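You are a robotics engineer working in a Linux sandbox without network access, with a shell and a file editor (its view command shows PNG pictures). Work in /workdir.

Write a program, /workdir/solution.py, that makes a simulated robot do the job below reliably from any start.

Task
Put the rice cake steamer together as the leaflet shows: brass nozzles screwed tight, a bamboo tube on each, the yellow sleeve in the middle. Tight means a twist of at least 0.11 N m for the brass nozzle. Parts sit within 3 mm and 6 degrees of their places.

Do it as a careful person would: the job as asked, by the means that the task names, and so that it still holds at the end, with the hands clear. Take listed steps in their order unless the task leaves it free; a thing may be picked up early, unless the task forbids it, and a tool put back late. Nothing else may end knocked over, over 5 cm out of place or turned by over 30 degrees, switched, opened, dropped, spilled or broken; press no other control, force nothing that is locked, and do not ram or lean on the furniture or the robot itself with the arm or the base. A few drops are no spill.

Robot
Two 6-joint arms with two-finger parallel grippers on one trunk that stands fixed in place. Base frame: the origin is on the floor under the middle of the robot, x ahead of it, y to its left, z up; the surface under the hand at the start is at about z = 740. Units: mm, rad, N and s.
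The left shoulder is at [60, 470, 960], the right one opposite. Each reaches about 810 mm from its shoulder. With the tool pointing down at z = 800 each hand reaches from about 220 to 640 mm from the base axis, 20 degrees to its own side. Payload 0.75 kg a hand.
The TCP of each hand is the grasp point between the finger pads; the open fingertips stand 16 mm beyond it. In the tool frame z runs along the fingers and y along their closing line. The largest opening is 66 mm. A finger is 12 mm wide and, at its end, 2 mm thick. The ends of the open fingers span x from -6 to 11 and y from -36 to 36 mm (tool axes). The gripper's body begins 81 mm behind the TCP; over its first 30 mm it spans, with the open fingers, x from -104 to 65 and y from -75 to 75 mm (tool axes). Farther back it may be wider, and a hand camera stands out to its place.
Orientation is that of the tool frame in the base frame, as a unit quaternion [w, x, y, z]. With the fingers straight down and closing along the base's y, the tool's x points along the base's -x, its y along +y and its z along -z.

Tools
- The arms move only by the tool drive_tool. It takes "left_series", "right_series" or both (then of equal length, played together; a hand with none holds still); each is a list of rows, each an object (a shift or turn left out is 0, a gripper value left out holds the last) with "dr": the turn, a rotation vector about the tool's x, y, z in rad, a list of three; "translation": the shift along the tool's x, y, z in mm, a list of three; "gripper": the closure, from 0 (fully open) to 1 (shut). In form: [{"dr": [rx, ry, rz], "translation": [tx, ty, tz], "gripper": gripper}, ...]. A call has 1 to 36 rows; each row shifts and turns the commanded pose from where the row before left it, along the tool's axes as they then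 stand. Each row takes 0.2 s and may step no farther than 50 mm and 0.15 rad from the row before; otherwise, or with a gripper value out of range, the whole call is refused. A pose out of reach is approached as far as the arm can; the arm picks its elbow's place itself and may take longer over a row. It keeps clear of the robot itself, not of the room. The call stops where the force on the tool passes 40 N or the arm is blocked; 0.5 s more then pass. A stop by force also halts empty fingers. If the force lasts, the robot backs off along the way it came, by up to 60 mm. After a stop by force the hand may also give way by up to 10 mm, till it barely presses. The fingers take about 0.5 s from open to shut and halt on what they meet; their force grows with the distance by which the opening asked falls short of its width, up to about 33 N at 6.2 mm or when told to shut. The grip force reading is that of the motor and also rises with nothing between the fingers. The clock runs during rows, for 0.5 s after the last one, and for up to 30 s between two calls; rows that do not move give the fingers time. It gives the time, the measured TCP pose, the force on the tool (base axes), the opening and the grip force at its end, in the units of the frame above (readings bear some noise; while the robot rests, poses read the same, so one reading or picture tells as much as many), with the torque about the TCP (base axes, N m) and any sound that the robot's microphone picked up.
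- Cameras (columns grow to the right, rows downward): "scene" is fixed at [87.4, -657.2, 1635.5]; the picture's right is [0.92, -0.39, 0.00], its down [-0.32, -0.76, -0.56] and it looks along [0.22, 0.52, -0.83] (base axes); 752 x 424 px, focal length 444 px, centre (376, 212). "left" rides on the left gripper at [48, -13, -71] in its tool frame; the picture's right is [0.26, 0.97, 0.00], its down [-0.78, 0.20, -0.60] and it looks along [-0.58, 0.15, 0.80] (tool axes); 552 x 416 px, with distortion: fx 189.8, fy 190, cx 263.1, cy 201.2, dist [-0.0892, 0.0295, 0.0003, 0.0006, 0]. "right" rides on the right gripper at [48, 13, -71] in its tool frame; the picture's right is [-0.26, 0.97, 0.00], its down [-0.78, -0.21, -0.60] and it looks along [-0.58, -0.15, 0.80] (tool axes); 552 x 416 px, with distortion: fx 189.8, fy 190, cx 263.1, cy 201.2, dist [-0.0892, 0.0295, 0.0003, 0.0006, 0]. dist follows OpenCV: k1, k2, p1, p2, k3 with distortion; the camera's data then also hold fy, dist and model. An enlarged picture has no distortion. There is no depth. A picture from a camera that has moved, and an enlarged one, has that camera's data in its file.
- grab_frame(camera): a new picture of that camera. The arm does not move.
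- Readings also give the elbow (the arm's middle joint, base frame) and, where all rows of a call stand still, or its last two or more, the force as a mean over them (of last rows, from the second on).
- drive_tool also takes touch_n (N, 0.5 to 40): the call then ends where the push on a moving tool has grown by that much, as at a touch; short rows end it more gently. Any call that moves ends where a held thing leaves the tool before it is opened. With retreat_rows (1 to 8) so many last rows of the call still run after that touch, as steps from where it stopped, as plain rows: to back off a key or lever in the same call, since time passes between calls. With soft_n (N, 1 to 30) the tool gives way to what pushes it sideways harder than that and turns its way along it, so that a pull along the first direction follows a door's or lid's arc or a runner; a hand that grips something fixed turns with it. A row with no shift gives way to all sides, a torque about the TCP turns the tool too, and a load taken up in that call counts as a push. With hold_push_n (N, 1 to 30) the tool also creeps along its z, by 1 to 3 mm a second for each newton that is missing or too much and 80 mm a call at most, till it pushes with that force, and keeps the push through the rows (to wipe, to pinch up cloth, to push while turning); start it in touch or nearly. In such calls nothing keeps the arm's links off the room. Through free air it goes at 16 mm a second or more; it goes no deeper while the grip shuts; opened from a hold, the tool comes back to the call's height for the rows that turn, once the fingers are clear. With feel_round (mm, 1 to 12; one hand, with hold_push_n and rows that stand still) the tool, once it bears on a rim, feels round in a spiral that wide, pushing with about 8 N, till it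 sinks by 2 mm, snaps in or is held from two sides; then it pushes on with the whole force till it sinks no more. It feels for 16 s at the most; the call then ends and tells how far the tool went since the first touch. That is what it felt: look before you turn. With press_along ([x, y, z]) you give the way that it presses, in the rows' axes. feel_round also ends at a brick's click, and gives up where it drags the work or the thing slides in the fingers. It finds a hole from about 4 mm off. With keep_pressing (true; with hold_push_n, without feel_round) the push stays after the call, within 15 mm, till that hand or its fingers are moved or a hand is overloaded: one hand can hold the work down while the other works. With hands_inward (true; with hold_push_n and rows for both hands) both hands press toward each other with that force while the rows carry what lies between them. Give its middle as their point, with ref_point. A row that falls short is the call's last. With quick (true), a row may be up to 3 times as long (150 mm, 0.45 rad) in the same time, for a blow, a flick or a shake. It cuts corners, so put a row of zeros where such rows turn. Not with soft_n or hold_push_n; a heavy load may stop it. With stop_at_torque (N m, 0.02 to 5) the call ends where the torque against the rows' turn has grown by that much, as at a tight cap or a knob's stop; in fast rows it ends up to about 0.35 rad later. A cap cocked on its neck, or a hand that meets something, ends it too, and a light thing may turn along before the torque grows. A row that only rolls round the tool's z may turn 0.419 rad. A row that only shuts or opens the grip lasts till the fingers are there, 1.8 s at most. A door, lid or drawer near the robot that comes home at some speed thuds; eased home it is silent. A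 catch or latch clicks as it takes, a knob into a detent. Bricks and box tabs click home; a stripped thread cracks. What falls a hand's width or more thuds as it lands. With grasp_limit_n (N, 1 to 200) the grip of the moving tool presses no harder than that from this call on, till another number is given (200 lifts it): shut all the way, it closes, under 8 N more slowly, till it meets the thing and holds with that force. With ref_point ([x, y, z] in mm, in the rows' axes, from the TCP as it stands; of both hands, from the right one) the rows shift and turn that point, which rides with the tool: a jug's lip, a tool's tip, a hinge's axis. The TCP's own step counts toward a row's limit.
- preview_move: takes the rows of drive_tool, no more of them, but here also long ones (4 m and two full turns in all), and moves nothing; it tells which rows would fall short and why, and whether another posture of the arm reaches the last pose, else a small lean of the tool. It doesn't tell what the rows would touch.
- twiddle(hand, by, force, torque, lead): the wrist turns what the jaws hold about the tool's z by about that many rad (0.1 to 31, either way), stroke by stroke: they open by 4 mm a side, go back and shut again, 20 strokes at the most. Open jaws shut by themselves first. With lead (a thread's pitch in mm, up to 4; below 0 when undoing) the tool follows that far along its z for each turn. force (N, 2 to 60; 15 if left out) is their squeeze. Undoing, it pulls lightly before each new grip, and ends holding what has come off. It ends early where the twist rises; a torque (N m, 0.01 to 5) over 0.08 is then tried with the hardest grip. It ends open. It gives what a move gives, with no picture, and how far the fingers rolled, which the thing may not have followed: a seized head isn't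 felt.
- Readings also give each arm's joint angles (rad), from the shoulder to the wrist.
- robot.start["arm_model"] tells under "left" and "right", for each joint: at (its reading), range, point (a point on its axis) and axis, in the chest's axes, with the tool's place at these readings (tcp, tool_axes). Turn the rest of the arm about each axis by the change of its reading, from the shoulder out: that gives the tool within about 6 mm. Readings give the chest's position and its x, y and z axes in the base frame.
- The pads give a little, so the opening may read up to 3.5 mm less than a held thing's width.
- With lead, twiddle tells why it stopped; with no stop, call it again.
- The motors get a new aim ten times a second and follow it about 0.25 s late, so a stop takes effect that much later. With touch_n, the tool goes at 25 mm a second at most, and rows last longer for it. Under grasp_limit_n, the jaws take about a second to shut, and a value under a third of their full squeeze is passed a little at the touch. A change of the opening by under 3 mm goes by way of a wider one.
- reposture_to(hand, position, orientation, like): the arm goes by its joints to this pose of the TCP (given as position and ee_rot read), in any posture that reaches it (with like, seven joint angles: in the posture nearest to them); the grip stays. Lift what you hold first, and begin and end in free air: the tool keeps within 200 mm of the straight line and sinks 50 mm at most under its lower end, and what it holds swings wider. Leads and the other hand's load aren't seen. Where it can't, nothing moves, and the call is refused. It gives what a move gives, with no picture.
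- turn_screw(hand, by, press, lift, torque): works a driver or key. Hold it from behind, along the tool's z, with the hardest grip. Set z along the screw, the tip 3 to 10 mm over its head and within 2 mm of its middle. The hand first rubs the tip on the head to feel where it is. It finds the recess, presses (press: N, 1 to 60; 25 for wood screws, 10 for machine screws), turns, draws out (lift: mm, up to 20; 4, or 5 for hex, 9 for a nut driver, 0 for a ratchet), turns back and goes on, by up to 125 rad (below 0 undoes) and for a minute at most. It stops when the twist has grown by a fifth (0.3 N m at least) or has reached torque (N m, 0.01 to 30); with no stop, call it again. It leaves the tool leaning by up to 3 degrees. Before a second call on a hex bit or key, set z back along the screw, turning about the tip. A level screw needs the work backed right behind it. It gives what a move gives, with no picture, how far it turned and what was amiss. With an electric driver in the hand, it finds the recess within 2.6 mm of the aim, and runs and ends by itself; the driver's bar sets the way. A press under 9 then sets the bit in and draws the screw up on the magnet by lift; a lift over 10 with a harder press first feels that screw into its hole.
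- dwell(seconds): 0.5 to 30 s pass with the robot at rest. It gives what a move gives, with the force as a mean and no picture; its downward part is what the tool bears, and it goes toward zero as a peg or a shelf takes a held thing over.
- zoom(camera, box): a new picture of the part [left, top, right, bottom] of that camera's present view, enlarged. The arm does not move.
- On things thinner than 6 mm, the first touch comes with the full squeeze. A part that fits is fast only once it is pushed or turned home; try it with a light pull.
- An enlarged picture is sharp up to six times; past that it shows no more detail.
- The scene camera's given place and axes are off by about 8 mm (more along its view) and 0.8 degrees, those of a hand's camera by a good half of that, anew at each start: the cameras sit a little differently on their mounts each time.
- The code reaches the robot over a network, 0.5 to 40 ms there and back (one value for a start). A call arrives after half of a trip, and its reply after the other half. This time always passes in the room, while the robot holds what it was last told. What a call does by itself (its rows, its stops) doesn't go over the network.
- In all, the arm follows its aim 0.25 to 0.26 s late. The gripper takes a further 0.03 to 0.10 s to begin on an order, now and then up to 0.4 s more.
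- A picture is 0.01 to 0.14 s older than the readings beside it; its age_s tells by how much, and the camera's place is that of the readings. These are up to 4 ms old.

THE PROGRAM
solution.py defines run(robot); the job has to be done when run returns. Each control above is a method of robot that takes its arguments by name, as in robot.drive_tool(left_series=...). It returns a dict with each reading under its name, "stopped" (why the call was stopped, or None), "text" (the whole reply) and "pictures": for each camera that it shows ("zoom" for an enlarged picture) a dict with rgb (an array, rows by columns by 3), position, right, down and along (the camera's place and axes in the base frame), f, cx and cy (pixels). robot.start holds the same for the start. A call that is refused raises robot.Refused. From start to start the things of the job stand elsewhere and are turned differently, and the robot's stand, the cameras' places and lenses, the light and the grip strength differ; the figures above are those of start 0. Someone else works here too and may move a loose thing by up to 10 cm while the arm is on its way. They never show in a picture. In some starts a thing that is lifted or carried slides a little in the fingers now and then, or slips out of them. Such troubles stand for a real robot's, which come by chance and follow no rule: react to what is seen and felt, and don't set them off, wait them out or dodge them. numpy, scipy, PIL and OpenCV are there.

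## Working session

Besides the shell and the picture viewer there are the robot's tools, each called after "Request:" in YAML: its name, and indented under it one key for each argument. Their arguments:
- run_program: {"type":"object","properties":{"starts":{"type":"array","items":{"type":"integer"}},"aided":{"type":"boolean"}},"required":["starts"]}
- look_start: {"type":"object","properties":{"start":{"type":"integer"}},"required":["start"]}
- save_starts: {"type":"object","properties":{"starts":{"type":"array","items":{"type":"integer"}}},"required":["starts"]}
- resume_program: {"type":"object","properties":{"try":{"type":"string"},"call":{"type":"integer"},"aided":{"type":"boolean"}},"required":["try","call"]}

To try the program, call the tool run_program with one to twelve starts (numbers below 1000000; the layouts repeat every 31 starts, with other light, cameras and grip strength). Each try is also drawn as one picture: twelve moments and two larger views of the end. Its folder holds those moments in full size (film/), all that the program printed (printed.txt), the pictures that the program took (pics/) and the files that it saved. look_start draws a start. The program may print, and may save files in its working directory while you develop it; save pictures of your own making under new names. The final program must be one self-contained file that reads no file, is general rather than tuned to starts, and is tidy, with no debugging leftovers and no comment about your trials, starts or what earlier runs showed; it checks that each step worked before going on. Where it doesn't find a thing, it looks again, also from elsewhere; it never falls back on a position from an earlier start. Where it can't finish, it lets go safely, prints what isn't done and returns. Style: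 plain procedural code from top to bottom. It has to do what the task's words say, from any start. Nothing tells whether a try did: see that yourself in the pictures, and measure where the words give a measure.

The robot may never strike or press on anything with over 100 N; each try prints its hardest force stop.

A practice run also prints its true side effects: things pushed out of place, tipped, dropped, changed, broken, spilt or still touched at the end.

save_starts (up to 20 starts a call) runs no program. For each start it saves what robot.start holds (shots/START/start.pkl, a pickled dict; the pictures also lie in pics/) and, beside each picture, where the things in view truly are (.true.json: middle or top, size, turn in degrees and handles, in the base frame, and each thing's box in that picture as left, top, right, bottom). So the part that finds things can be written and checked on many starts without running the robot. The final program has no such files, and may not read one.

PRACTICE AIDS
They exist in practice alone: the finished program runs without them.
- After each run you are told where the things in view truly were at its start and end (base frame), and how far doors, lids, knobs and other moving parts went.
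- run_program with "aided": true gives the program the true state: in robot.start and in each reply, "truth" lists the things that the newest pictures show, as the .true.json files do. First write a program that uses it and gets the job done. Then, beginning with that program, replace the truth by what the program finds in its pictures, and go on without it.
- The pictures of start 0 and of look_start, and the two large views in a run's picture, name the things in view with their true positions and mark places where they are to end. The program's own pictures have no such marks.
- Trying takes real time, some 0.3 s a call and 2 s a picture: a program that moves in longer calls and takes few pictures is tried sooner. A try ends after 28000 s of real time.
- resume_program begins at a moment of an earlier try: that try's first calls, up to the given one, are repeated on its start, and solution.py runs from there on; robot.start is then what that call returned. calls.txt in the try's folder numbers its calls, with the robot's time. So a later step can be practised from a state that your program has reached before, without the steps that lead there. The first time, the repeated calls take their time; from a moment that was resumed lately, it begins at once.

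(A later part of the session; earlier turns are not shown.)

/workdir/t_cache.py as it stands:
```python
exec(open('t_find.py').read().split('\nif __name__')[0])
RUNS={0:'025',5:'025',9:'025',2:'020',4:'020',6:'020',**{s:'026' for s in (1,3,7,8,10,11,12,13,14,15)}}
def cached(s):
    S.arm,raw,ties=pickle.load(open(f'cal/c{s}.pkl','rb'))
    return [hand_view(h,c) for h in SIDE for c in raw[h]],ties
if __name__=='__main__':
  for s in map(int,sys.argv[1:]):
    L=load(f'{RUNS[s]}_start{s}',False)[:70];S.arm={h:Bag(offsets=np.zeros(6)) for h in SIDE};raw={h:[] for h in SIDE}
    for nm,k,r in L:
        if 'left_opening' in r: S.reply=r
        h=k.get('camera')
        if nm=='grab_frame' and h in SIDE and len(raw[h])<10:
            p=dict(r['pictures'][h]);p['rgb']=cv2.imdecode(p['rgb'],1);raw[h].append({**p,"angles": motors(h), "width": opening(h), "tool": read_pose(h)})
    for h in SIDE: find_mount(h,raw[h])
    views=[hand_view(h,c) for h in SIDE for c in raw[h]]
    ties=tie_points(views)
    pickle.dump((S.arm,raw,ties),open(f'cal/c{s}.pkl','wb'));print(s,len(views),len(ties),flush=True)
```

```bash
cd /workdir; cat src/g_room.py src/h_plan.py
```

```text
# ---------------------------------------------------------------- room for the hand, on maps of height

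FINE, MAP_CORNER, MAP_SIZE = 2.0, np.array([-100, -900]), (900, 520)
FINGER_MARGINS, BODY_MARGINS, TRAVEL_MARGIN = np.array([3, 6, 10, 16]), np.array([8, 11, 15, 22]), 22
CROWDING = np.array([np.inf, 4.0, 1.6, 0.5, 0.0])  # the cost of a pose, by the number of margins that it keeps
# A finger's sections in the tool's axes: z, x from, x to, y from, y to; y counts from half of the opening.
FINGER = np.array([(-72, -32, 10, 7, 30), (-55, -32, 24, 7, 30), (-30, -19, 16.5, 5, 22.5), (16, -2, 7.5, 0, 2.5)])


def skin(low, high):
    points = grid(*[np.linspace(a, b, int((b - a) / 15) + 2) for a, b in zip(low, high)])
    return points[((points == low) | (points == high)).any(1)]


BODY = np.vstack([skin((-32, -75, -100), (10, 75, -72)), skin((42, -26, -90), (66, 26, -66)),
                  skin((-104, -22, -130), (-55, 22, -93))] + [ring(42, z)[::8, :3] for z in range(-230, -90, 20)])
# The robot's own deck and the feet of its arms.
DECK = [grid((-100, 180), (-800, 800), (836,))]
DECK += [ring(radius, z, 60, y)[:, :3] for y in (-470, 470) for radius, z in ((115, 880), (70, 1000))]


def finger_cloud(width):
    z = np.r_[16, 12, 7:-73:-7]
    x0, x1, y0, y1 = (np.interp(z, FINGER[:, 0], column) for column in FINGER.T[1:])
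    points = np.vstack([np.c_[x, y, z] for x, y in ((x0, y0), (x1, y0), (x0, y1), (x1, y1), ((x0 + x1) / 2, y1))])
    return np.vstack([finger_points(points, side, width) for side in (1, -1)])


def height_map(things, margins):
    """For each margin: the greatest height within that distance."""
    heights = np.full(MAP_SIZE, TABLE, np.float32)
    pieces = [apply(t.pose, piece) for t in but(None, things + S.boards) for piece in solids(t.form)] + S.clutter + DECK
    for piece in sorted(pieces, key=lambda piece: piece[:, 2].max()):
        cells = np.rint((piece[:, :2] - MAP_CORNER) / FINE).astype(np.int32)
        cv2.fillConvexPoly(heights, cv2.convexHull(cells), piece[:, 2].max())
    discs = [cv2.getStructuringElement(cv2.MORPH_ELLIPSE, (2 * int(np.ceil(m / FINE)) + 1,) * 2) for m in margins]
    return np.dstack([cv2.dilate(heights, disc) for disc in discs])


def headroom(heights, poses, cloud):
    """For each pose and margin: how far the cloud stays over the map."""
    points = apply(poses, cloud)
    return (points[..., 2:] - lookup(heights, (points[..., :2] - MAP_CORNER) / FINE, TABLE)).min(-2)


def surroundings(things, between_fingers=None):
    return height_map(but(between_fingers, things), FINGER_MARGINS), height_map(things, BODY_MARGINS)


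def strain(hand, poses):
    """The cost of reaching each series of poses: infinite where the arm can't, and high where it had trouble."""
    q = backward(hand, poses)
    least = np.where((np.abs(np.diff(q, axis=-2)) > 1.2).any((-1, -2)), -1, slack(hand, q).min(-1))
    cost = np.where(least > 0.04, 2.5 * np.clip(1 - least / 0.25, 0, 1), np.inf)
    for T in S.arm[hand].shunned:
        apart = (length(place(poses) - place(T)) / 90) ** 2 + ((poses - T)[..., :3, :3] ** 2).sum((-1, -2))
        cost = cost + 4 * np.exp(-apart.min(-1))
    return cost


def shun():
    """From now on, other poses are preferred to that of the working hand."""
    S.arm[S.hand].shunned.append(tool(S.hand))


def awkwardness(hand, poses, width, around, lift):
    """The cost of tool poses that the hand comes down to from lift mm above."""
    cost = strain(hand, at(np.linspace(0, lift, 4)[:, None] * Z) @ poses[:, None])
    cost[np.abs(poses[:, 2, 1]) > 0.6] = np.inf
    fine = np.isfinite(cost)
    if fine.any():
        kept = headroom(around[0], poses[fine], finger_cloud(width)) > 1.5
        kept &= headroom(around[1], poses[fine], BODY) > 0.6 * BODY_MARGINS
        cost[fine] += CROWDING[kept.sum(1)] + 3 * np.abs(poses[fine, 2, 1])
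    return cost


def route(hand, A, B, heights, cloud):
    """The lowest clear way from A to B: up, across by the joints, and down. Gives its two corners' joint angles."""
    def clear(q):
        return headroom(heights, forward(hand, q), cloud)[:, 0] > 16

    ends = []
    for T in (A, B):
        q = backward(hand, at(np.arange(0, 280, 14)[:, None] * Z) @ T)
        q = q[np.cumprod(slack(hand, q) > -0.04) > 0]
        ends.append(q[clear(q)])
    for i, j in sorted(np.ndindex(len(ends[0]), len(ends[1])), key=lambda pair: sum(pair) + max(pair)):
        if clear(np.linspace(ends[0][i], ends[1][j], 36)).all():
            return ends[0][i], ends[1][j]
    return None


def hand_cloud(width, held=None, hold=None):
    return np.vstack([finger_cloud(width), BODY] + ([apply(hold, thing_cloud(held))] if held else []))


def travel(hand, T, width=0):
    """Take the hand, with what it holds, over all things to a pose. Once it is clear, it may take a new width."""
    heights = height_map(but(S.held, S.things), [TRAVEL_MARGIN])
    tops = route(hand, tool(hand), T, heights, hand_cloud(max(opening(hand), width), S.held, S.hold))
    if tops is None:
        raise Trouble(f"the {hand} hand has no clear way")
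    if gap(tool(hand), forward(hand, tops[0]))[0] > 1:
        line(hand, forward(hand, tops[0]))
    if width and abs(opening(hand) - width) > 1:
        jaws(hand, width)
    drive(hand, swing_path(hand, joints(hand), tops[1], 130 if S.held else 180))
    if gap(T, forward(hand, tops[1]))[0] > 1:
        line(hand, T)


def park(hand):
    T = pointing([250, SIDE[hand] * 470, 1050])
    if gap(tool(hand), T)[0] > 60:
        travel(hand, T)


def take_turn(hand):
    """One arm works at a time."""
    S.hand = "left" if hand == "right" else "right"
    park(S.hand)
    S.hand = hand


# ---------------------------------------------------------------- choosing grips and places

# Where a thing is gripped (y and heights), how far beyond the TCP that point lies in the fingers (depths),
# the tool's leans in degrees with the best one first, and the thickness between the pads.
GRIPS = {
    "boiler": Bag(y=54, heights=(50,), depths=(8,), leans=(0, 12, 24, 35), size=2),
    "lid": Bag(y=TAB_Y, heights=(PLATE + 11,), depths=(8,), leans=(0, 10, 20, 30), size=7),
    "nozzle": Bag(heights=(24.5,), depths=(8,), leans=(0, 10, 20, 30, -10, -20, -30, 60, 75, 90), size=18),
    "tube": Bag(heights=(88, 62), depths=(0, 9), leans=(35, 0, 15, 25, 45, 55, 65, 90), size=28),
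    "sleeve": Bag(heights=(40, 28), depths=(0, 9), leans=(40, 0, 15, 28, 50, 60, 90), size=38),
}
ENTRY = {"lid": SKIRT, "nozzle": STUD_TOP - PLATE - THREAD, "tube": HEIGHT["nozzle"] - DISC_TOP, "sleeve": HEIGHT["tube"]}
HOVER, OPEN_WIDE, OPEN_NARROW = 14.0, 24.0, 16.0
UPRIGHT_REACH, LEANING_REACH = 572.0, 650.0  # from a shoulder, with the tool straight down and with it leaning


def grips(kind, slides=(0,), headings=(0,)):
    """Tool poses in a thing's frame, each with a cost."""
    g = GRIPS[kind]
    sides, headings = ((0,), headings) if kind in HEIGHT else ((g.y, -g.y), (0, np.pi))
    x, y, height, depth, lean, heading = grid(slides, sides, g.heights, g.depths, g.leans, headings).T
    poses = pointing(np.c_[x, y, height], heading, np.radians(lean)) @ at(-depth[:, None] * Z)
    cost = np.abs(lean - g.leans[0]) / 20 + 0.7 * (lean < 0) + np.abs(x) / 30
    return poses, cost + (height != g.heights[0]) + 0.4 * (depth != g.depths[0])


def alike(kind, T, flips=False):
    """All the poses that put a thing in the same place."""
    if kind not in HEIGHT:
        return T @ about(Z, np.array([0, np.pi]))
    T = at(place(T)) @ about(Z, np.arctan2(T[1, 2], T[0, 2])) @ about(Y, tilt_of(T))
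    poses = T @ about(Z, np.radians(np.arange(0, 360, 10)))
    if kind != "nozzle" and flips and tilt_of(T) > 1:
        return np.vstack([poses, poses @ at(HEIGHT[kind] * Z) @ about(X, np.pi)])
    return poses


def costs(kind, poses, spare, around, lift, wanted=None):
    """The cost of holding a thing, for each hand, grip and pose of the thing."""
    tools = grips(kind)[0]
    table = np.full((len(SIDE), len(tools), len(poses)), np.inf)
    for h, g in np.argwhere(np.ones(table.shape[:2]) if wanted is None else wanted):
        table[h, g] = awkwardness(list(SIDE)[h], poses @ tools[g], GRIPS[kind].size + spare, around, lift)
    return table


def hanging_poses(lid):
    """A banked lid swings toward level about its upper tab as the fingers shut.

    Gives the poses that it may then have, and their costs for each grip."""
    bank = np.arcsin(lid.pose[2, 1])
    swings, tab = np.arange(0, min(abs(bank), 0.45) + 0.01, 0.2), np.array([0, np.sign(bank) * TAB_Y, PLATE + 11])
    on_upper_tab = grips("lid")[0][:, 1, 3, None] * bank > 0
    poses = lid.pose @ at(tab) @ about(X, -np.sign(bank) * swings) @ at(-tab)
    return poses, np.where(on_upper_tab | (swings == 0), 8 * swings, np.inf)


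def pick_options(thing):
    others = beside(thing)
    around = surroundings(others)
    starts, extra = hanging_poses(thing) if thing is S.lid else (alike(thing.kind, thing.pose, True), 0)
    table = costs(thing.kind, starts, OPEN_WIDE, around, 100) + grips(thing.kind)[1][:, None] + extra
    return Bag(thing=thing, around=around, heights=height_map(others, [TRAVEL_MARGIN]), starts=starts, costs=table)


@lru_cache(64)
def lone_picks(kind, numbers):
    """The tool poses that could pick a part if it stood alone; numbers holds its pose."""
    starts = alike(kind, np.reshape(numbers, (4, 4)), True)
    g, k = np.nonzero(np.isfinite(costs(kind, starts, OPEN_WIDE, surroundings([]), 100)).any(0))
    return starts[k] @ grips(kind)[0][g]


def barred(kind, pose, boiler):
    """Whether the steamer, once built on this boiler, would leave the hands no way to a part."""
    if length((apply(pose, HEIGHT[kind] / 2 * Z) - place(boiler))[:2]) > 300:
        return False
    picks, cloud = lone_picks(kind, tuple(pose.flat)), hand_cloud(GRIPS[kind].size + OPEN_WIDE)[::2]
    for k in range(min(len(picks), 12)):
        points = np.abs(apply(inverse(boiler) @ picks[k::12], cloud))
        hits = (points < (145, 70, 100)).all(-1) | (points < (100, 32, 120 if kind == "nozzle" else 205)).all(-1)
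        if not hits.any(1).all():
            return False
    return len(picks) > 0


def best_way(picks, goals, put_costs):
    """The cheapest pair of a pick and a put that the same grip joins by a clear route, or None."""
    thing, options = picks.thing, []
    tools = grips(thing.kind)[0]
    for h, g in np.argwhere(np.isfinite(picks.costs.min(2) + put_costs.min(2))):
        hand, total = list(SIDE)[h], picks.costs[h, g][:, None] + put_costs[h, g]
        turning = np.abs(backward(hand, picks.starts @ tools[g])[:, None] - backward(hand, goals @ tools[g]))
        total = total + 0.12 * np.nan_to_num(turning).sum(2)
        for i, j in zip(*np.unravel_index(np.argsort(total, None)[:12:4], total.shape)):
            options.append(Bag(cost=total[i, j], hand=hand, thing=thing, grip=tools[g], start=picks.starts[i], goal=goals[j]))
    for way in sorted(options, key=lambda way: way.cost)[:15]:
        cloud = hand_cloud(GRIPS[thing.kind].size, thing, inverse(way.grip))
        if np.isfinite(way.cost) and route(way.hand, way.start @ way.grip, way.goal @ way.grip, picks.heights, cloud):
            return way
    return None


def mounting(thing, stud):
    """Where a thing is to go, on what, and the costs of putting it there. A sleeve may be let go on the way down."""
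    kind = thing.kind
    under = {"lid": S.boiler, "nozzle": S.lid, "tube": mounted("nozzle", stud), "sleeve": mounted("tube", stud)}[kind]
    goal = S.boiler.pose @ LID_SEAT if kind == "lid" else seat(kind, stud, False)
    around = surroundings(beside(thing), under if kind == "sleeve" else None)
    goals, tables = [], []
    for drop in (0, 12, 25, 40, 55, 70) if kind == "sleeve" else (0,):
        goals.append(alike(kind, at(drop * Z) @ goal))
        tables.append(costs(kind, goals[-1], OPEN_NARROW, around, ENTRY[kind] - drop + 30) + drop / 12 + 6 * (drop > 40))
    return Bag(stud=stud, under=under, seat=goal, goals=np.vstack(goals), costs=np.dstack(tables))


def way_to_mount(picks, target):
    """way.entry is the height over the goal at which the thing meets what it goes on."""
    way = best_way(picks, target.goals, target.costs)
    if way:
        way.stud, way.under = target.stud, target.under
        way.entry = ENTRY[picks.thing.kind] - (way.goal - target.seat)[2, 3]
    return way


def inset(points):
    """How far points lie within the outline of all that stood on the table at first."""
    return np.array([cv2.pointPolygonTest(S.table, p[:2].tolist(), True) for p in points])


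def free_spots(thing, heights, keep_off):
    """Level spots with room round them that lie well away from the points keep_off, and their costs."""
    spots = grid(np.arange(240, 700, 15), np.arange(-600, 620, 15), [0])
    spots[:, 2] = level_at(spots)
    free = lookup(heights, (spots[:, :2] - MAP_CORNER) / FINE)[:, 0] < spots[:, 2] + 1
    free &= np.all([level_at(spots + p) == spots[:, 2] for p in ring(26, 0)[::6, :3]], axis=0)
    free &= length(spots[:, None, :2] - keep_off[:, :2]).min(1) > 120
    spots = spots[free][inset(spots[free]) > 30]
    taken = np.vstack([apply(t.pose, thing_cloud(t)) for t in but(thing, S.things)])[::5, :2]
    room = np.array([length(taken - p[:2]).min() for p in spots])
    cost = length(spots - place(thing.pose)) / 150 + np.clip(85 - room, 0, None) / 12
    return spots[room > 38], cost[room > 38]


def set_down_poses(picks, spot):
    """A part's poses on a spot and their costs: upright, or else lying; a nozzle drops onto its foot from a slant."""
    kind = picks.thing.kind
    poses = at(spot + 0.5 * Z) @ resting_poses(kind, (0, 38 if kind == "nozzle" else 90), range(0, 360, 10))
    roomy = headroom(picks.heights, poses[1:], thing_cloud(picks.thing))[:, 0] > -3
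    poses = np.vstack([alike(kind, poses[0]), poses[1:][roomy]])
    return poses, 4.5 * tilt_of(poses)


def way_aside(picks, path, keep_off=(), target=None):
    """A way to set a part on a free spot, away from the boiler's path and from the things keep_off.

    With a target, the spot is one from which the part can go on to there."""
    thing, kind, best = picks.thing, picks.thing.kind, None
    spots, spot_costs = free_spots(thing, picks.heights, np.vstack([*stud_places(path), *map(corners, keep_off)]))
    if target:
        spot_costs = spot_costs + length(spots - place(target.seat)) / 200
    least = picks.costs.min() + (target.costs.min() if target else 0)
    wanted, tried = np.isfinite(picks.costs.min(2)), np.full((1, 3), np.inf)
    for k in np.argsort(spot_costs):
        if np.isinf(least) or len(tried) > 60 or (best and best.cost < spot_costs[k] + least + 2.5):
            break
        if length(tried - spots[k]).min() < 35:
            continue
        tried = np.vstack([tried, spots[k]])
        goals, extra = set_down_poses(picks, spots[k])
        way = best_way(picks, goals, costs(kind, goals, OPEN_WIDE, picks.around, 100, wanted) + extra)
        if way:
            rest = way.goal if tilt_of(way.goal) > 1 else goals[0]
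            way.under, way.entry, way.onward = None, 0, 0
            if target:
                again = costs(kind, alike(kind, rest, True), OPEN_WIDE, picks.around, 100, np.isfinite(target.costs.min(2)))
                way.onward = (again.min(2) + target.costs.min(2) + grips(kind)[1]).min()
            elif barred(kind, rest, path[-1]):
                continue
            way.cost += spot_costs[k] + way.onward
            best = way if way.cost < (best.cost if best else np.inf) else best
    return best


def stud_places(poses):
    return apply(poses, np.outer(STUDS, X))


def stud_reach(poses):
    """How far each stud of a boiler is from each shoulder."""
    return np.stack([length((stud_places(poses) - shoulder(hand))[..., :2]) for hand in SIDE], -1)


def out_of_reach(poses):
    """By how much the studs of a boiler are too far for screwing from straight above."""
    return stud_reach(poses).min(-1).max(-1) - UPRIGHT_REACH


def lid_strain(boiler):
    """What reach alone would cost in carrying the lid onto a boiler that stands so."""
    (tools, cost), lifts = grips("lid"), at(np.outer((0, 50, 100), Z))
    ends = np.vstack([S.lid.pose[None], alike("lid", boiler @ LID_SEAT)])
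    strains = [strain(hand, (lifts @ ends[:, None])[:, None] @ tools[:, None]) for hand in SIDE]
    return 0 if S.lid_on else min((cost + pick + np.minimum(*puts)).min() for pick, *puts in strains)


def drag_grips(thing, path):
    """Grips that can slide a thing along a path, cheapest first."""
    slides = (0, -35, 35, -70, 70) if thing is S.boiler else (0,)
    tools, grip_costs = grips(thing.kind, slides, np.radians(range(0, 360, 30)))
    stops = np.vstack([at(60 * Z) @ path[:1], path, at(40 * Z) @ path[-1:]])
    options = [Bag(hand=hand, thing=thing, start=thing.pose, grip=G, cost=cost) for hand in SIDE
               for G, cost in zip(tools, grip_costs + strain(hand, stops @ tools[:, None])) if np.isfinite(cost)]
    return sorted(options, key=lambda way: way.cost)


def way_to_drag(thing, path):
    others, options, width = but(thing, S.things), drag_grips(thing, path), GRIPS[thing.kind].size + OPEN_WIDE
    stages = (path[:1], surroundings(others)), (path, surroundings([t for t in others if t.stud is None]))
    for way in options:
        way.cost += max(awkwardness(way.hand, poses @ way.grip, width, around, 0).max() for poses, around in stages)
    return min((way for way in options if np.isfinite(way.cost)), key=lambda way: way.cost, default=None)


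def steamer_handle():
    """What the boiler is slid by. Tubes keep the hand from the lid's tabs; the middle stud's part can't turn the boiler."""
    if not S.lid_on:
        return S.boiler
    tubes = [t for t in mounted_parts() if t.kind == "tube"]
    return (mounted("tube", 1) or mounted("nozzle", 1)) if tubes else S.lid


def slide_path(A, B):
    far, angle = gap(A, B)
    return np.array([between(A, B, share) for share in np.linspace(0, 1, int(far / 15 + angle / 0.12) + 2)])


def touches(part, poses, margin):
    """Whether a part comes within a margin of a boiler in any of these poses."""
    local = apply(inverse(poses), apply(part.pose, thing_cloud(part)[::4]))
    return (np.abs(local[..., :2]) < np.add((133, 55), margin)).all(-1).any()


def in_the_way(path):
    """The loose parts that the boiler would touch on a path, or would stand too near at its end."""
    return [t for t in loose_parts() if touches(t, path[len(path) // 4:], 12) or touches(t, path[-1], (12, 20))]


def barred_parts(boiler):
    return [t for t in loose_parts() if barred(t.kind, t.pose, boiler)]


def boiler_path(stuck):
    """The path to slide the boiler to where the lid can be put on it, all studs can be screwed from above,
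    and the stuck parts are free; or at least nearer to that. None if no place is better than its own."""
    def misfit(T):
        return bool(untightened()) * (10 * (out_of_reach(T) > 0) + np.clip(out_of_reach(T) + 15, 0, None) / 15)

    rim, start = loop(115, 55, 8, 0, spacing=6)[::3, :3], S.boiler.pose
    yaws = [yaw_of(start) % np.pi] if steamer_handle().kind in HEIGHT else np.radians(np.arange(0, 180, 10))
    x, y, yaw = grid(np.arange(280, 620, 8), np.arange(-260, 300, 8), yaws).T
    turns = (yaw - yaw_of(start) + np.pi / 2) % np.pi - np.pi / 2
    poses = at(np.c_[x, y, 0 * x + start[2, 3]]) @ about(Z, yaw_of(start) + turns)
    gain = misfit(start) + 25 * np.isinf(lid_strain(start)) + 8 * len(stuck) - misfit(poses)
    cost = length(place(poses) - place(start)) / 150 + 0.3 * np.abs(turns) + np.abs(yaw - np.pi / 2) - gain
    cost += np.clip(stud_reach(poses).max((-1, -2)) - LEANING_REACH, 0, None) / 30 + np.where(gain > 0.7, 0, np.inf)
    best, best_cost = None, np.inf
    for k in np.argsort(cost):
        if cost[k] >= best_cost:
            break
        footprint = apply(poses[k], rim)
        overhang = -inset(footprint[::4]).min()
        if any(over(board, footprint, 10).any() for board in S.boards) or overhang > (48 if stuck else 12):
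            continue
        total = cost[k] + lid_strain(poses[k]) / 2 + max(0, overhang - 12) / 15
        path = slide_path(start, poses[k]) if total < best_cost else None
        if path is None or any(over(board, apply(path[len(path) // 4:], rim), 5).any() for board in S.boards):
            continue
        blocking = in_the_way(path)
        total += 1.5 * len(blocking)
        if total < best_cost:
            total += min((way.cost for way in drag_grips(S.boiler, path)), default=np.inf) / 2
        if total < best_cost and not set(blocking) & set(stuck):
            hemmed = set(barred_parts(poses[k])) - set(blocking)
            still_stuck = 8 * len(hemmed & set(stuck))
            total += 1.5 * len(hemmed) + still_stuck
            if total < best_cost and gain[k] - still_stuck > 0.7:
                best, best_cost = path, total
    return best


def showing(hand, width, poses, things):
    """How well a hand's camera would fix the things' places from each tool pose, from 0 to 1 for each of them."""
    view, shown = Bag(**vars(S.arm[hand].blank), width=width), np.zeros(len(poses))
    mask_fingers(view, S.arm[hand].mount)
    for k, T in enumerate(poses):
        view.camera = T @ S.arm[hand].mount
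        held = [Bag(form=S.held.form, pose=T @ S.hold)] if S.held else []
        for thing in things:
            count = crossing_edges(view, thing.form, thing.pose, but(thing, but(S.held, S.things)) + held)
            shown[k] += count / (count + 12)
    return shown


def viewpoint(things, hands, poses, extra_costs):
    """Of these hands and tool poses, the pair that gives the best view of the things; None if none gives any."""
    width = opening(hands[0]) if S.held else WIDEST
    heights, cloud = height_map(but(S.held, S.things), [TRAVEL_MARGIN]), hand_cloud(width, S.held, S.hold)
    clear, options = headroom(heights, poses, cloud)[:, 0] > 20, []
    for hand in hands:
        cost = extra_costs + strain(hand, poses[:, None]) + 0.1 * np.abs(backward(hand, poses) - joints(hand)).sum(1)
        fine = np.flatnonzero(clear & np.isfinite(cost))
        options += [Bag(hand=hand, pose=poses[k], cost=cost[k] - 20 * shown)
                    for k, shown in zip(fine, showing(hand, width, poses[fine], things)) if shown > 0.15]
    options = sorted(options, key=lambda option: option.cost)[:20]
    return next((o for o in options if route(o.hand, tool(o.hand), o.pose, heights, cloud)), None)
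```

```bash
cd /workdir; cat t_seat.py t_close.py t_ck.py rl.py tr.sh; for s in 33 35 38 40; do echo == $s; grep -n "seated\|FALSE SEAT\|PRINT\|EVENT" runs/030_start$s/trace.txt | cut -c1-200 | head -30; done
```

```text
exec(open('t_close.py').read().split('\nif __name__')[0])
def tr_of(L,n,name):
    u=[u for u in L[n][2]['truth'] if u['name']==name]
    return u[0] if u else None
def pose_of(u,kind): return at(np.array(u['centre'])-CZ[kind]*Z)@about(Z,D(u['yaw']))
def scene(L,n):
    init();S.held=None;S.boards=[];S.things=S.things[:2]
    for u in L[n][2]['truth']:
        k=u['name'].split()[-1]
        if k in HEIGHT and u['tilt']<5: t=Thing(k);t.pose=pose_of(u,k);S.things.append(t)
if __name__=='__main__':
  ims=[]
  for s in map(int,sys.argv[1:]):
    if RUNS[s]=='020': continue
    calibrated(s)
    for run in (f'025_start{s}',f'026_start{s}'):
        if not os.path.exists('runs/'+run): continue
        L=load(run,False);out=[];k=0
        for line in open(f'runs/{run}/trace.txt'):
            m=re.match(r'(\d+) \d+s +(seated|meas boiler)',line)
            if not m: continue
            n=int(m[1]);v=view_at(L,n);b,l=tr_of(L,n,'steamer boiler'),tr_of(L,n,'steamer lid');scene(L,n)
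            if not b or not l: continue
            S.lid.pose,B=pose_of(l,'lid'),pose_of(b,'boiler');B[2,3]=740
            if m[2]=='seated' and k<4:
                k+=1
                S.lid.pose,sh=fit([v],S.lid.form,S.lid.pose,(4,4,2),(2,2,3),CLOSE_REACHES,but(S.lid,S.things))
                g=at([*place(S.lid.pose)[:2],740])@about(Z,yaw_of(S.lid.pose))
                T,sh2=max((fit([v],S.boiler.form,g@at(d*Y),(4,4,0.7),(0,0,0.5),CLOSE_REACHES,but(S.boiler,S.things)) for d in (0,-7,7)),key=lambda r:r[1])
                S.boiler.pose=T;t=visible_edges(v,S.boiler.form,g,but(S.boiler,S.things))[1];few=np.linalg.eigvalsh(t[:,:2].T@t[:,:2])[0]
                out.append(f'{n}: true {length(np.subtract(b["centre"],l["centre"])[:2]):.0f}/{l["centre"][2]-811:.0f} got {lid_offset():.1f} {apply(inverse(T),place(S.lid.pose)-57*Z).round(1)} T{np.degrees(tilt_of(S.lid.pose)):.1f} sh {sh:.2f} {sh2:.2f} few {few:.0f}')
            elif m[2]!='seated' and v.width<12:
                S.lid.pose=tool(v.hand)@inverse(min(grips('lid')[0],key=lambda G:gap(tool(v.hand)@inverse(G),S.lid.pose)[0]+30*min(gap(tool(v.hand)@inverse(G),S.lid.pose@about(Z,a))[1] for a in (0,np.pi))))
                r=[]
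                for d in ((0,0,0),(1.5,0,0),(-1.5,0,0),(0,2,0)):
                    T,sh=fit([v],S.boiler.form,at(d)@B,(3,3,0.7),(0,0,3),CLOSE_REACHES,but(S.boiler,S.things));r.append(f'{place(T-B).round(1)}{sh:.2f}')
                out.append(f'{n}: INHAND '+' '.join(dict.fromkeys(r)))
        print(run,*out,sep='\n   ',flush=True)
exec(open('t_cache.py').read().split('\nif __name__')[0])
import re,os
_c=cached
def cached(s):
    S.arm,raw,ties=pickle.load(open(f'cal/c{s}.pkl','rb'))
    for a in S.arm.values(): a.shift=np.zeros(3);a.shunned=[];a.idle_twists=[]
    return [hand_view(h,c) for h in SIDE for c in raw[h]],ties
def calibrated(s):
    global tie_points
    views,ties=cached(s);tie_points=lambda v:ties
    spots=calibrate(views)
    for h in SIDE:
        balance_colours(h,views);v=next(v for v in views if v.hand==h)
        S.arm[h].blank = Bag(camera=np.eye(4), f=v.f, centre=v.centre, lens=v.lens, usable=v.usable)
    return views,spots
CZ={'boiler':32.5,'lid':14.5,'nozzle':17.5,'tube':55,'sleeve':27.5}
def view_at(L,n):
    name,k,r=L[n];S.reply=L[n-1][2];h=k['camera'];pic=dict(r['pictures']['zoom'])
    pic['rgb']=cv2.imdecode(pic['rgb'],1) if pic['rgb'].ndim<3 else pic['rgb']
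    return hand_view(h,{**pic,"angles": motors(h), "width": opening(h), "tool": read_pose(h)})
def closeups(run):
    L=load(run,False)
    for line in open(f'runs/{run}/trace.txt'):
        m=re.match(r'(\d+) \d+s +meas (\w+ )?(\w+) \[(.*?)\] z\[(.*?)\] yaw(\S+) d \[.*?\] (\S+) TRUE \[(.*?)\] (\S+) T(\d+)',line)
        if not m or float(m[7])<0.45 or int(m[10])>2: continue
        n=int(m[1]);v=view_at(L,n);c=np.array(m[8].split(','),float)
        yield Bag(n=n,view=v,kind=m[3],true=at(c-CZ[m[3]]*Z)@about(Z,D(float(m[9]))),old=np.array(m[4].split(),float),held=v.width<36 and m[3]!='nozzle' or v.width<20)
if __name__=='__main__':
  for s in map(int,sys.argv[1:]):
    if RUNS[s]=='020': continue
    views,spots=calibrated(s);z=spots[(abs(spots[:,2]-742)<6)&(spots[:,0]>250)&(spots[:,0]<700),2];z=z[z<745]
    R={}
    for c in closeups(f'{RUNS[s]}_start{s}'):
        if c.kind=='boiler' and c.view.width<20: continue
        T,sh=fit([c.view],FORMS[c.kind],c.true,(3,3,3),(1,1,2*(c.kind not in HEIGHT)),CLOSE_REACHES[2:])
        if sh>0.5: R.setdefault(c.kind,[]).append(apply(T,CZ[c.kind]*Z)-apply(c.true,CZ[c.kind]*Z))
    print(s,f'table {np.median(z):.1f} ({len(z)})',*[f'{k} {len(r)} xy {np.sqrt((np.array(r)[:,:2]**2).sum(1).mean()):.1f} z {np.mean(r,0)[2]:.1f}+-{np.std(r,0)[2]:.1f};' for k,r in sorted(R.items())],flush=True)
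exec(open('off.py').read())
def setstate(d):
    al=[]
    for v in d.pop('all'): t=Thing(v['kind'],v['colour']);vars(t).update(v);al.append(t)
    vars(S).update(d);S.things,S.boards=al[:-2],al[-2:];S.boiler,S.lid=al[:2];S.held=None;S.surveyed=True
    for a in S.arm.values(): vars(a).setdefault('shunned',[]);vars(a).setdefault('idle_twists',[])
    vars(S).setdefault('troubles',0);vars(S).setdefault('hand','left')
def ck(run,n): setstate(pickle.load(open(f'runs/{run}/ck{n}.pkl','rb')))
def plot(name='m.png',extra=()):
    im=np.full((700,1300,3),255,np.uint8)
    def px(p): return np.c_[650-p[:,1],850-p[:,0]].astype(np.int32)
    for t in S.boards+but(None,S.things):
        col={'red':(0,0,255),'green':(0,160,0),'yellow':(0,200,255),'brass':(0,100,150),'bamboo':(100,180,200)}.get(t.colour,(0,0,0))
        for pc in solids(t.form): cv2.polylines(im,[cv2.convexHull(px(apply(t.pose,pc)))],True,col,1+(t.kind in HEIGHT))
    for c in S.clutter: cv2.polylines(im,[cv2.convexHull(px(c))],True,(200,0,200),1)
    for h in SIDE: cv2.circle(im,tuple(int(v) for v in px(shoulder(h)[None])[0]),572,(200,200,200),1)
    for c in extra:
        for u in px(c): cv2.circle(im,tuple(int(v) for v in u),1,(255,0,0),-1)
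    cv2.imwrite(name,im)
import pickle,cv2,glob,numpy as np
def load(d,pics=True):
    if not d.startswith('runs'): d=glob.glob('runs/'+d+'*')[0] if '_' not in d else 'runs/'+d
    out=[];f=open(d+'/log.pkl','rb')
    while True:
        try: n,k,r=pickle.load(f)
        except (EOFError,pickle.UnpicklingError): break
        if pics:
            for p in r['pictures'].values(): p['rgb']=cv2.imdecode(p['rgb'],1)
        out.append((n,k,r))
    return out
# tr.sh run_start from to : compact trace
awk -v a=$2 -v b=$3 '$1>=a && $1<=b' runs/$1/trace.txt | grep -vE "stroke|gripped True| (free|disc|undo|do) |^[0-9]+ [0-9]+s     " | sed -E 's/^([0-9]+) [0-9]+s +/\1 /; s/(brass|bamboo) //g; s/ +/ /g; s/\[ /[/g; s/ \]/]/g; s/z\[-?0\. -?0\.\] //g; s/(yaw-?[0-9]+)\.[0-9]/\1/g; s/, /,/g; s/ cpu [0-9]+//; s/putting the //' | cut -c1-170
== 33
24:100 167s FALSE SEAT 2
29:124 193s   seated None 1.5 0.8 [381.3  20.  740. ] z[0. 0.] yaw93.3 TRUE [382, 14, 772] -87 T0
31:128 203s   seated False 7.1 0.5 [374.   22.7 740. ] z[0. 0.] yaw92.7 TRUE [382, 14, 772] -87 T0
33:132 216s   seated None 6.5 0.3 [374.   22.7 740. ] z[0. 0.] yaw92.7 TRUE [382, 14, 772] -87 T0
35:135 224s   seated None 8.6 0.3 [374.   22.7 740. ] z[0. 0.] yaw92.7 TRUE [382, 14, 772] -87 T0
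37:139 234s   seated False 4.2 0.4 [381.4  17.9 740. ] z[0. 0.] yaw92.8 TRUE [382, 14, 772] -87 T0
64:262 363s PRINT While putting the lid on: the lid doesn't go down into its place.
82:339 484s PRINT While putting the lid on: the lid isn't seen where it should be.
105:441 645s   seated True 0.5 0.3 [381.6 -17.2 740. ] z[0. 0.] yaw97.7 TRUE [380, -16, 772] -82 T0
116:478 700s PRINT While putting the nozzles on: the brass nozzle isn't seen where it should be.
132:546 806s   seated True 0.8 0.2 [381.1 -17.4 740. ] z[0. 0.] yaw97.8 TRUE [380, -16, 772] -82 T0
208:1011 1382s   seated True 1.6 0.1 [345.3  -4.  740. ] z[0. 0.] yaw99.6 TRUE [344, -2, 772] -80 T0
227:1063 1461s   seated True 1.0 0.2 [381.1 -13.8 740. ] z[0. 0.] yaw98.5 TRUE [380, -12, 772] -82 T0
254:1157 1606s   seated True 2.6 0.1 [347.2 -11.9 740. ] z[0. 0.] yaw99.9 TRUE [346, -10, 772] -80 T0
277:1237 1720s   seated True 2.7 0.2 [347.3 -11.5 740. ] z[0. 0.] yaw100.0 TRUE [346, -10, 772] -80 T0
285:1238 1725s PRINT The steamer is put together.
286:1238 1725s PRINT time 1725 cpu 148 MB 284
== 35
38:156 252s FALSE SEAT 2
43:182 280s   seated None 1.6 0.3 [421.4 -22.6 740. ] z[0. 0.] yaw99.6 TRUE [422, -28, 772] 99 T0
45:187 290s   seated True 3.1 0.5 [421.5 -24.  740. ] z[0. 0.] yaw99.2 TRUE [422, -28, 772] 99 T0
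121:670 880s   seated True 4.0 1.2 [384.5  -1.8 740. ] z[0. 0.] yaw100.3 TRUE [383, -12, 772] 100 T0
140:722 948s   seated None 3.7 1.0 [415.1 -13.  740. ] z[0. 0.] yaw100.7 TRUE [412, -17, 772] 101 T0
145:725 952s   seated None 4.0 0.5 [415.1 -13.  740. ] z[0. 0.] yaw100.7 TRUE [412, -17, 772] 101 T0
147:730 964s   seated None 4.3 0.4 [415.1 -13.  740. ] z[0. 0.] yaw100.7 TRUE [412, -17, 772] 101 T0
149:734 974s   seated None 4.4 0.3 [415.1 -13.  740. ] z[0. 0.] yaw100.7 TRUE [412, -17, 772] 101 T0
151:738 984s   seated True 1.9 0.5 [411.4  -9.7 740. ] z[0. 0.] yaw100.9 TRUE [412, -17, 772] 101 T0
175:829 1110s   seated None 7.7 0.5 [375.3  -7.7 740. ] z[0. 0.] yaw100.8 TRUE [385, -11, 772] 100 T0
181:834 1121s   seated None 10.0 0.5 [375.3  -7.7 740. ] z[0. 0.] yaw100.8 TRUE [385, -11, 772] 100 T0
183:837 1125s   seated None 10.3 0.4 [375.3  -7.7 740. ] z[0. 0.] yaw100.8 TRUE [385, -11, 772] 100 T0
185:841 1136s   seated None 9.1 0.1 [375.3  -7.7 740. ] z[0. 0.] yaw100.8 TRUE [385, -11, 772] 100 T0
187:845 1146s   seated None 10.3 0.8 [375.3  -7.7 740. ] z[0. 0.] yaw100.8 TRUE [385, -11, 772] 100 T0
206:923 1253s   seated None 1.8 1.5 [381.   -3.8 740. ] z[0. 0.] yaw99.5 TRUE [385, -11, 772] 100 T0
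214:928 1264s   seated True 3.4 0.6 [383.9  -7.9 740. ] z[0. 0.] yaw99.3 TRUE [385, -11, 772] 100 T0
216:929 1268s PRINT The steamer is put together.
217:929 1268s PRINT time 1268 cpu 87 MB 251
== 38
24:91 156s FALSE SEAT 2
29:117 185s   seated None 1.5 0.4 [451.3 160.4 740. ] z[0. 0.] yaw91.3 TRUE [450, 154, 772] -89 T0
31:120 191s   seated None 0.9 0.3 [451.3 160.4 740. ] z[0. 0.] yaw91.3 TRUE [450, 154, 772] -89 T0
33:123 199s   seated None 2.0 0.3 [451.3 160.4 740. ] z[0. 0.] yaw91.3 TRUE [450, 154, 772] -89 T0
35:127 212s   seated True 3.1 0.2 [451.2 158.  740. ] z[0. 0.] yaw91.1 TRUE [450, 154, 772] -89 T0
60:279 397s EVENT stopped in row 2 (left hand): the held thing left the tool; the commanded pose is now the measured one None
61:279 398s PRINT While putting the nozzles on: the left arm was stopped.
77:345 495s   seated None 2.7 0.6 [452.1 159.9 740. ] z[0. 0.] yaw91.1 TRUE [450, 153, 772] -89 T0
80:349 506s   seated True 3.1 0.2 [451.2 156.9 740. ] z[0. 0.] yaw91.1 TRUE [450, 153, 772] -89 T0
176:833 1105s   seated None 8.2 0.3 [416.7 158.3 740. ] z[0. 0.] yaw90.7 TRUE [422, 155, 772] -87 T0
182:838 1117s   seated None 9.3 0.6 [416.7 158.3 740. ] z[0. 0.] yaw90.7 TRUE [422, 155, 772] -87 T0
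184:842 1129s   seated None 9.0 0.3 [416.7 158.3 740. ] z[0. 0.] yaw90.7 TRUE [422, 155, 772] -87 T0
186:846 1140s   seated True 3.6 0.3 [423.1 155.7 740. ] z[0. 0.] yaw93.4 TRUE [422, 155, 772] -87 T0
205:923 1254s   seated False 5.6 0.6 [421.2 156.6 740. ] z[0. 0.] yaw93.0 TRUE [422, 155, 772] -87 T0
213:926 1261s   seated None 4.0 0.8 [421.2 156.6 740. ] z[0. 0.] yaw93.0 TRUE [422, 155, 772] -87 T0
215:930 1269s   seated None 5.7 0.4 [421.2 156.6 740. ] z[0. 0.] yaw93.0 TRUE [422, 155, 772] -87 T0
217:933 1274s   seated False 6.0 0.2 [422.7 156.1 740. ] z[0. 0.] yaw93.2 TRUE [422, 155, 772] -87 T0
219:936 1280s   seated False 6.8 0.5 [414.7 162.4 740. ] z[0. 0.] yaw93.3 TRUE [422, 155, 772] -87 T0
223:943 1291s EVENT stopped in row 6 (left hand): the force on the tool passed its limit at 52 N (the readings are from after the stop); the commanded pose is now the measured one None
224:943 1293s PRINT While putting the lid on: the left arm was stopped.
240:1010 1396s   seated None 2.0 0.7 [425.9 161.5 740. ] z[0. 0.] yaw93.2 TRUE [424, 154, 772] -87 T0
248:1015 1413s   seated False 9.1 0.2 [416.  164.2 740. ] z[0. 0.] yaw93.1 TRUE [424, 154, 772] -87 T0
250:1019 1425s   seated True 4.1 0.6 [423.8 156.2 740. ] z[0. 0.] yaw93.2 TRUE [424, 154, 772] -87 T0
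252:1020 1431s PRINT The steamer is put together.
253:1020 1431s PRINT time 1431 cpu 109 MB 258
== 40
45:175 293s FALSE SEAT 2
50:199 319s   seated True 2.1 0.4 [384.2  28.4 740. ] z[0. 0.] yaw91.2 TRUE [383, 22, 772] -89 T0
126:680 892s   seated True 1.8 0.6 [349.7  38.  740. ] z[0. 0.] yaw90.8 TRUE [348, 32, 772] -89 T0
145:738 972s   seated None 8.5 1.2 [383.   27.4 740. ] z[0. 0.] yaw91.4 TRUE [374, 16, 772] -88 T0
150:741 977s   seated None 9.9 1.5 [383.   27.4 740. ] z[0. 0.] yaw91.4 TRUE [374, 16, 772] -88 T0
152:746 988s   seated True 2.9 0.6 [375.6  19.5 740. ] z[0. 0.] yaw91.8 TRUE [374, 16, 772] -88 T0
176:837 1109s PRINT While checking the steamer: the lid isn't seen where it should be.
192:902 1212s   seated None 18.0 1.7 [344.7  24.3 740. ] z[0. 0.] yaw91.9 TRUE [363, 17, 772] -87 T0
198:905 1221s   seated None 21.9 2.3 [344.7  24.3 740. ] z[0. 0.] yaw91.9 TRUE [363, 17, 772] -87 T0
200:909 1234s   seated None 19.1 0.7 [344.7  24.3 740. ] z[0. 0.] yaw91.9 TRUE [363, 17, 772] -87 T0
202:912 1238s   seated None 21.1 0.5 [344.7  24.3 740. ] z[0. 0.] yaw91.9 TRUE [363, 17, 772] -87 T0
204:916 1251s   seated None 22.1 0.6 [344.7  24.3 740. ] z[0. 0.] yaw91.9 TRUE [363, 17, 772] -87 T0
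223:989 1354s   seated True 4.2 0.3 [363.6  27.3 740. ] z[0. 0.] yaw93.1 TRUE [363, 17, 772] -87 T0
231:990 1359s PRINT The steamer is put together.
232:990 1359s PRINT time 1359 cpu 108 MB 257
```

```bash
cd /workdir; cat mont.py off.py; ls runs/030_start35/*handles* runs/030_start40/*handles* runs/030_start38/*handles* | head -50; python mont.py 3 1 runs/030_start35/d0182_handles.jpg runs/030_start35/d0187_handles.jpg runs/030_start38/d0117_handles.jpg runs/030_start38/d0127_handles.jpg runs/030_start40/d0199_handles.jpg runs/030_start33/d0441_handles.jpg
```

```text
import sys,numpy as np
from PIL import Image
def mont(files,cols,out,scale=1.0):
    ims=[Image.open(f).convert('RGB') if isinstance(f,str) else Image.fromarray(f) for f in files]
    ims=[i.resize((int(i.width*scale),int(i.height*scale)),Image.LANCZOS) for i in ims]
    w=max(i.width for i in ims);h=max(i.height for i in ims)
    M=Image.new('RGB',(w*cols,h*((len(ims)+cols-1)//cols)))
    for k,i in enumerate(ims): M.paste(i,(k%cols*w,k//cols*h))
    M.save(out)
if __name__=='__main__':
    mont(sys.argv[3:],int(sys.argv[1]),'/workdir/m.png',float(sys.argv[2]))
import glob,json,pickle,sys,time
for _f in sorted(glob.glob('/workdir/src/*.py')): exec(compile(open(_f).read(),_f,'exec'))
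from rl import load
from mont import mont
np.set_printoptions(suppress=True,precision=2,linewidth=200)
D=np.radians
SV=[0,1,2,4,5,6,7,8,9,11,14,15]
def draw(view,items,k=1.0,others=(),gam=1):
    a=cv2.resize((255*(view.rgb/255)**gam).astype(np.uint8),None,fx=k,fy=k,interpolation=cv2.INTER_CUBIC)
    a[cv2.resize(view.usable.astype(np.uint8),a.shape[1::-1])==0]//=2
    for form,T in items:
        p,t=visible_edges(view,form,T,others)
        for u in project(view,p)[0]: cv2.circle(a,tuple(int(v*16) for v in (u+.5)*k-.5),14,(255,0,255),-1,cv2.LINE_AA,4)
    return a
def truth(s):
    th={}
    for c in ['scene','left','right']:
        for t in json.load(open(f'/workdir/shots/{s}/pics/000_{c}.true.json'))['things']: th[(t['name'],tuple(t['centre']))]=t
    out=list(th.values());nb={4:(507,288,-84),6:(420,385,-93),7:(477,439,-84)}.get(s)
    if nb: out.append(dict(name='nozzle board',centre=[*nb[:2],756],yaw=nb[2],tilt=0,size=[270,250,32],foot_top_z=[740,772]))
    return out
def shots_of(d,n=10):
    L=load(d);S.arm={h:Bag(offsets=np.zeros(6)) for h in SIDE};S.reply=L[0][2];raw={h:[] for h in SIDE}
    for nm,k,r in L:
        if 'left_opening' in r: S.reply=r
        h=k.get('camera')
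        if nm=='grab_frame' and h in SIDE and len(raw[h])<n: raw[h].append({**r['pictures'][h],"angles": motors(h), "width": opening(h), "tool": read_pose(h)})
    return raw
def surveyed(d,n=10):
    raw=shots_of(d,n)
    for h in SIDE: find_mount(h,raw[h])
    views=[hand_view(h,c) for h in SIDE for c in raw[h]]
    return views,calibrate(views)
def cal(s):
    S.arm,views,spots=pickle.load(open(f'sv{s}.pkl','rb'))
    for v in views:
        w=make_view({'rgb':v.rgb,'f':1,'cx':0,'cy':0},None,None);v.gx,v.gy,v.faint=w.gx,w.gy,w.faint
    return views,spots
def save(s,views,spots):
    pickle.dump((S.arm,[Bag(**{k:x for k,x in vars(v).items() if k not in('gx','gy')}) for v in views],spots),open(f'sv{s}.pkl','wb'))
def pp(T): return f"{np.round(T[:3,3],1)} z{np.round(np.degrees(T[:2,2]),1)} yaw{np.degrees(np.arctan2(T[1,0],T[0,0])):.1f}"
runs/030_start35/d0182_handles.jpg
runs/030_start35/d0187_handles.jpg
runs/030_start35/d0670_handles.jpg
runs/030_start35/d0722_handles.jpg
runs/030_start35/d0725_handles.jpg
runs/030_start35/d0730_handles.jpg
runs/030_start35/d0734_handles.jpg
runs/030_start35/d0738_handles.jpg
runs/030_start35/d0829_handles.jpg
runs/030_start35/d0834_handles.jpg
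runs/030_start35/d0837_handles.jpg
runs/030_start35/d0841_handles.jpg
runs/030_start35/d0845_handles.jpg
runs/030_start35/d0923_handles.jpg
runs/030_start35/d0928_handles.jpg
runs/030_start38/d0117_handles.jpg
runs/030_start38/d0120_handles.jpg
runs/030_start38/d0123_handles.jpg
runs/030_start38/d0127_handles.jpg
runs/030_start38/d0345_handles.jpg
runs/030_start38/d0349_handles.jpg
runs/030_start38/d0833_handles.jpg
runs/030_start38/d0838_handles.jpg
runs/030_start38/d0842_handles.jpg
runs/030_start38/d0846_handles.jpg
runs/030_start38/d0923_handles.jpg
runs/030_start38/d0926_handles.jpg
runs/030_start38/d0930_handles.jpg
runs/030_start38/d0933_handles.jpg
runs/030_start38/d0936_handles.jpg
runs/030_start38/d1010_handles.jpg
runs/030_start38/d1015_handles.jpg
runs/030_start38/d1019_handles.jpg
runs/030_start40/d0199_handles.jpg
runs/030_start40/d0680_handles.jpg
runs/030_start40/d0738_handles.jpg
runs/030_start40/d0741_handles.jpg
runs/030_start40/d0746_handles.jpg
runs/030_start40/d0902_handles.jpg
runs/030_start40/d0905_handles.jpg
runs/030_start40/d0909_handles.jpg
runs/030_start40/d0912_handles.jpg
runs/030_start40/d0916_handles.jpg
runs/030_start40/d0989_handles.jpg
```

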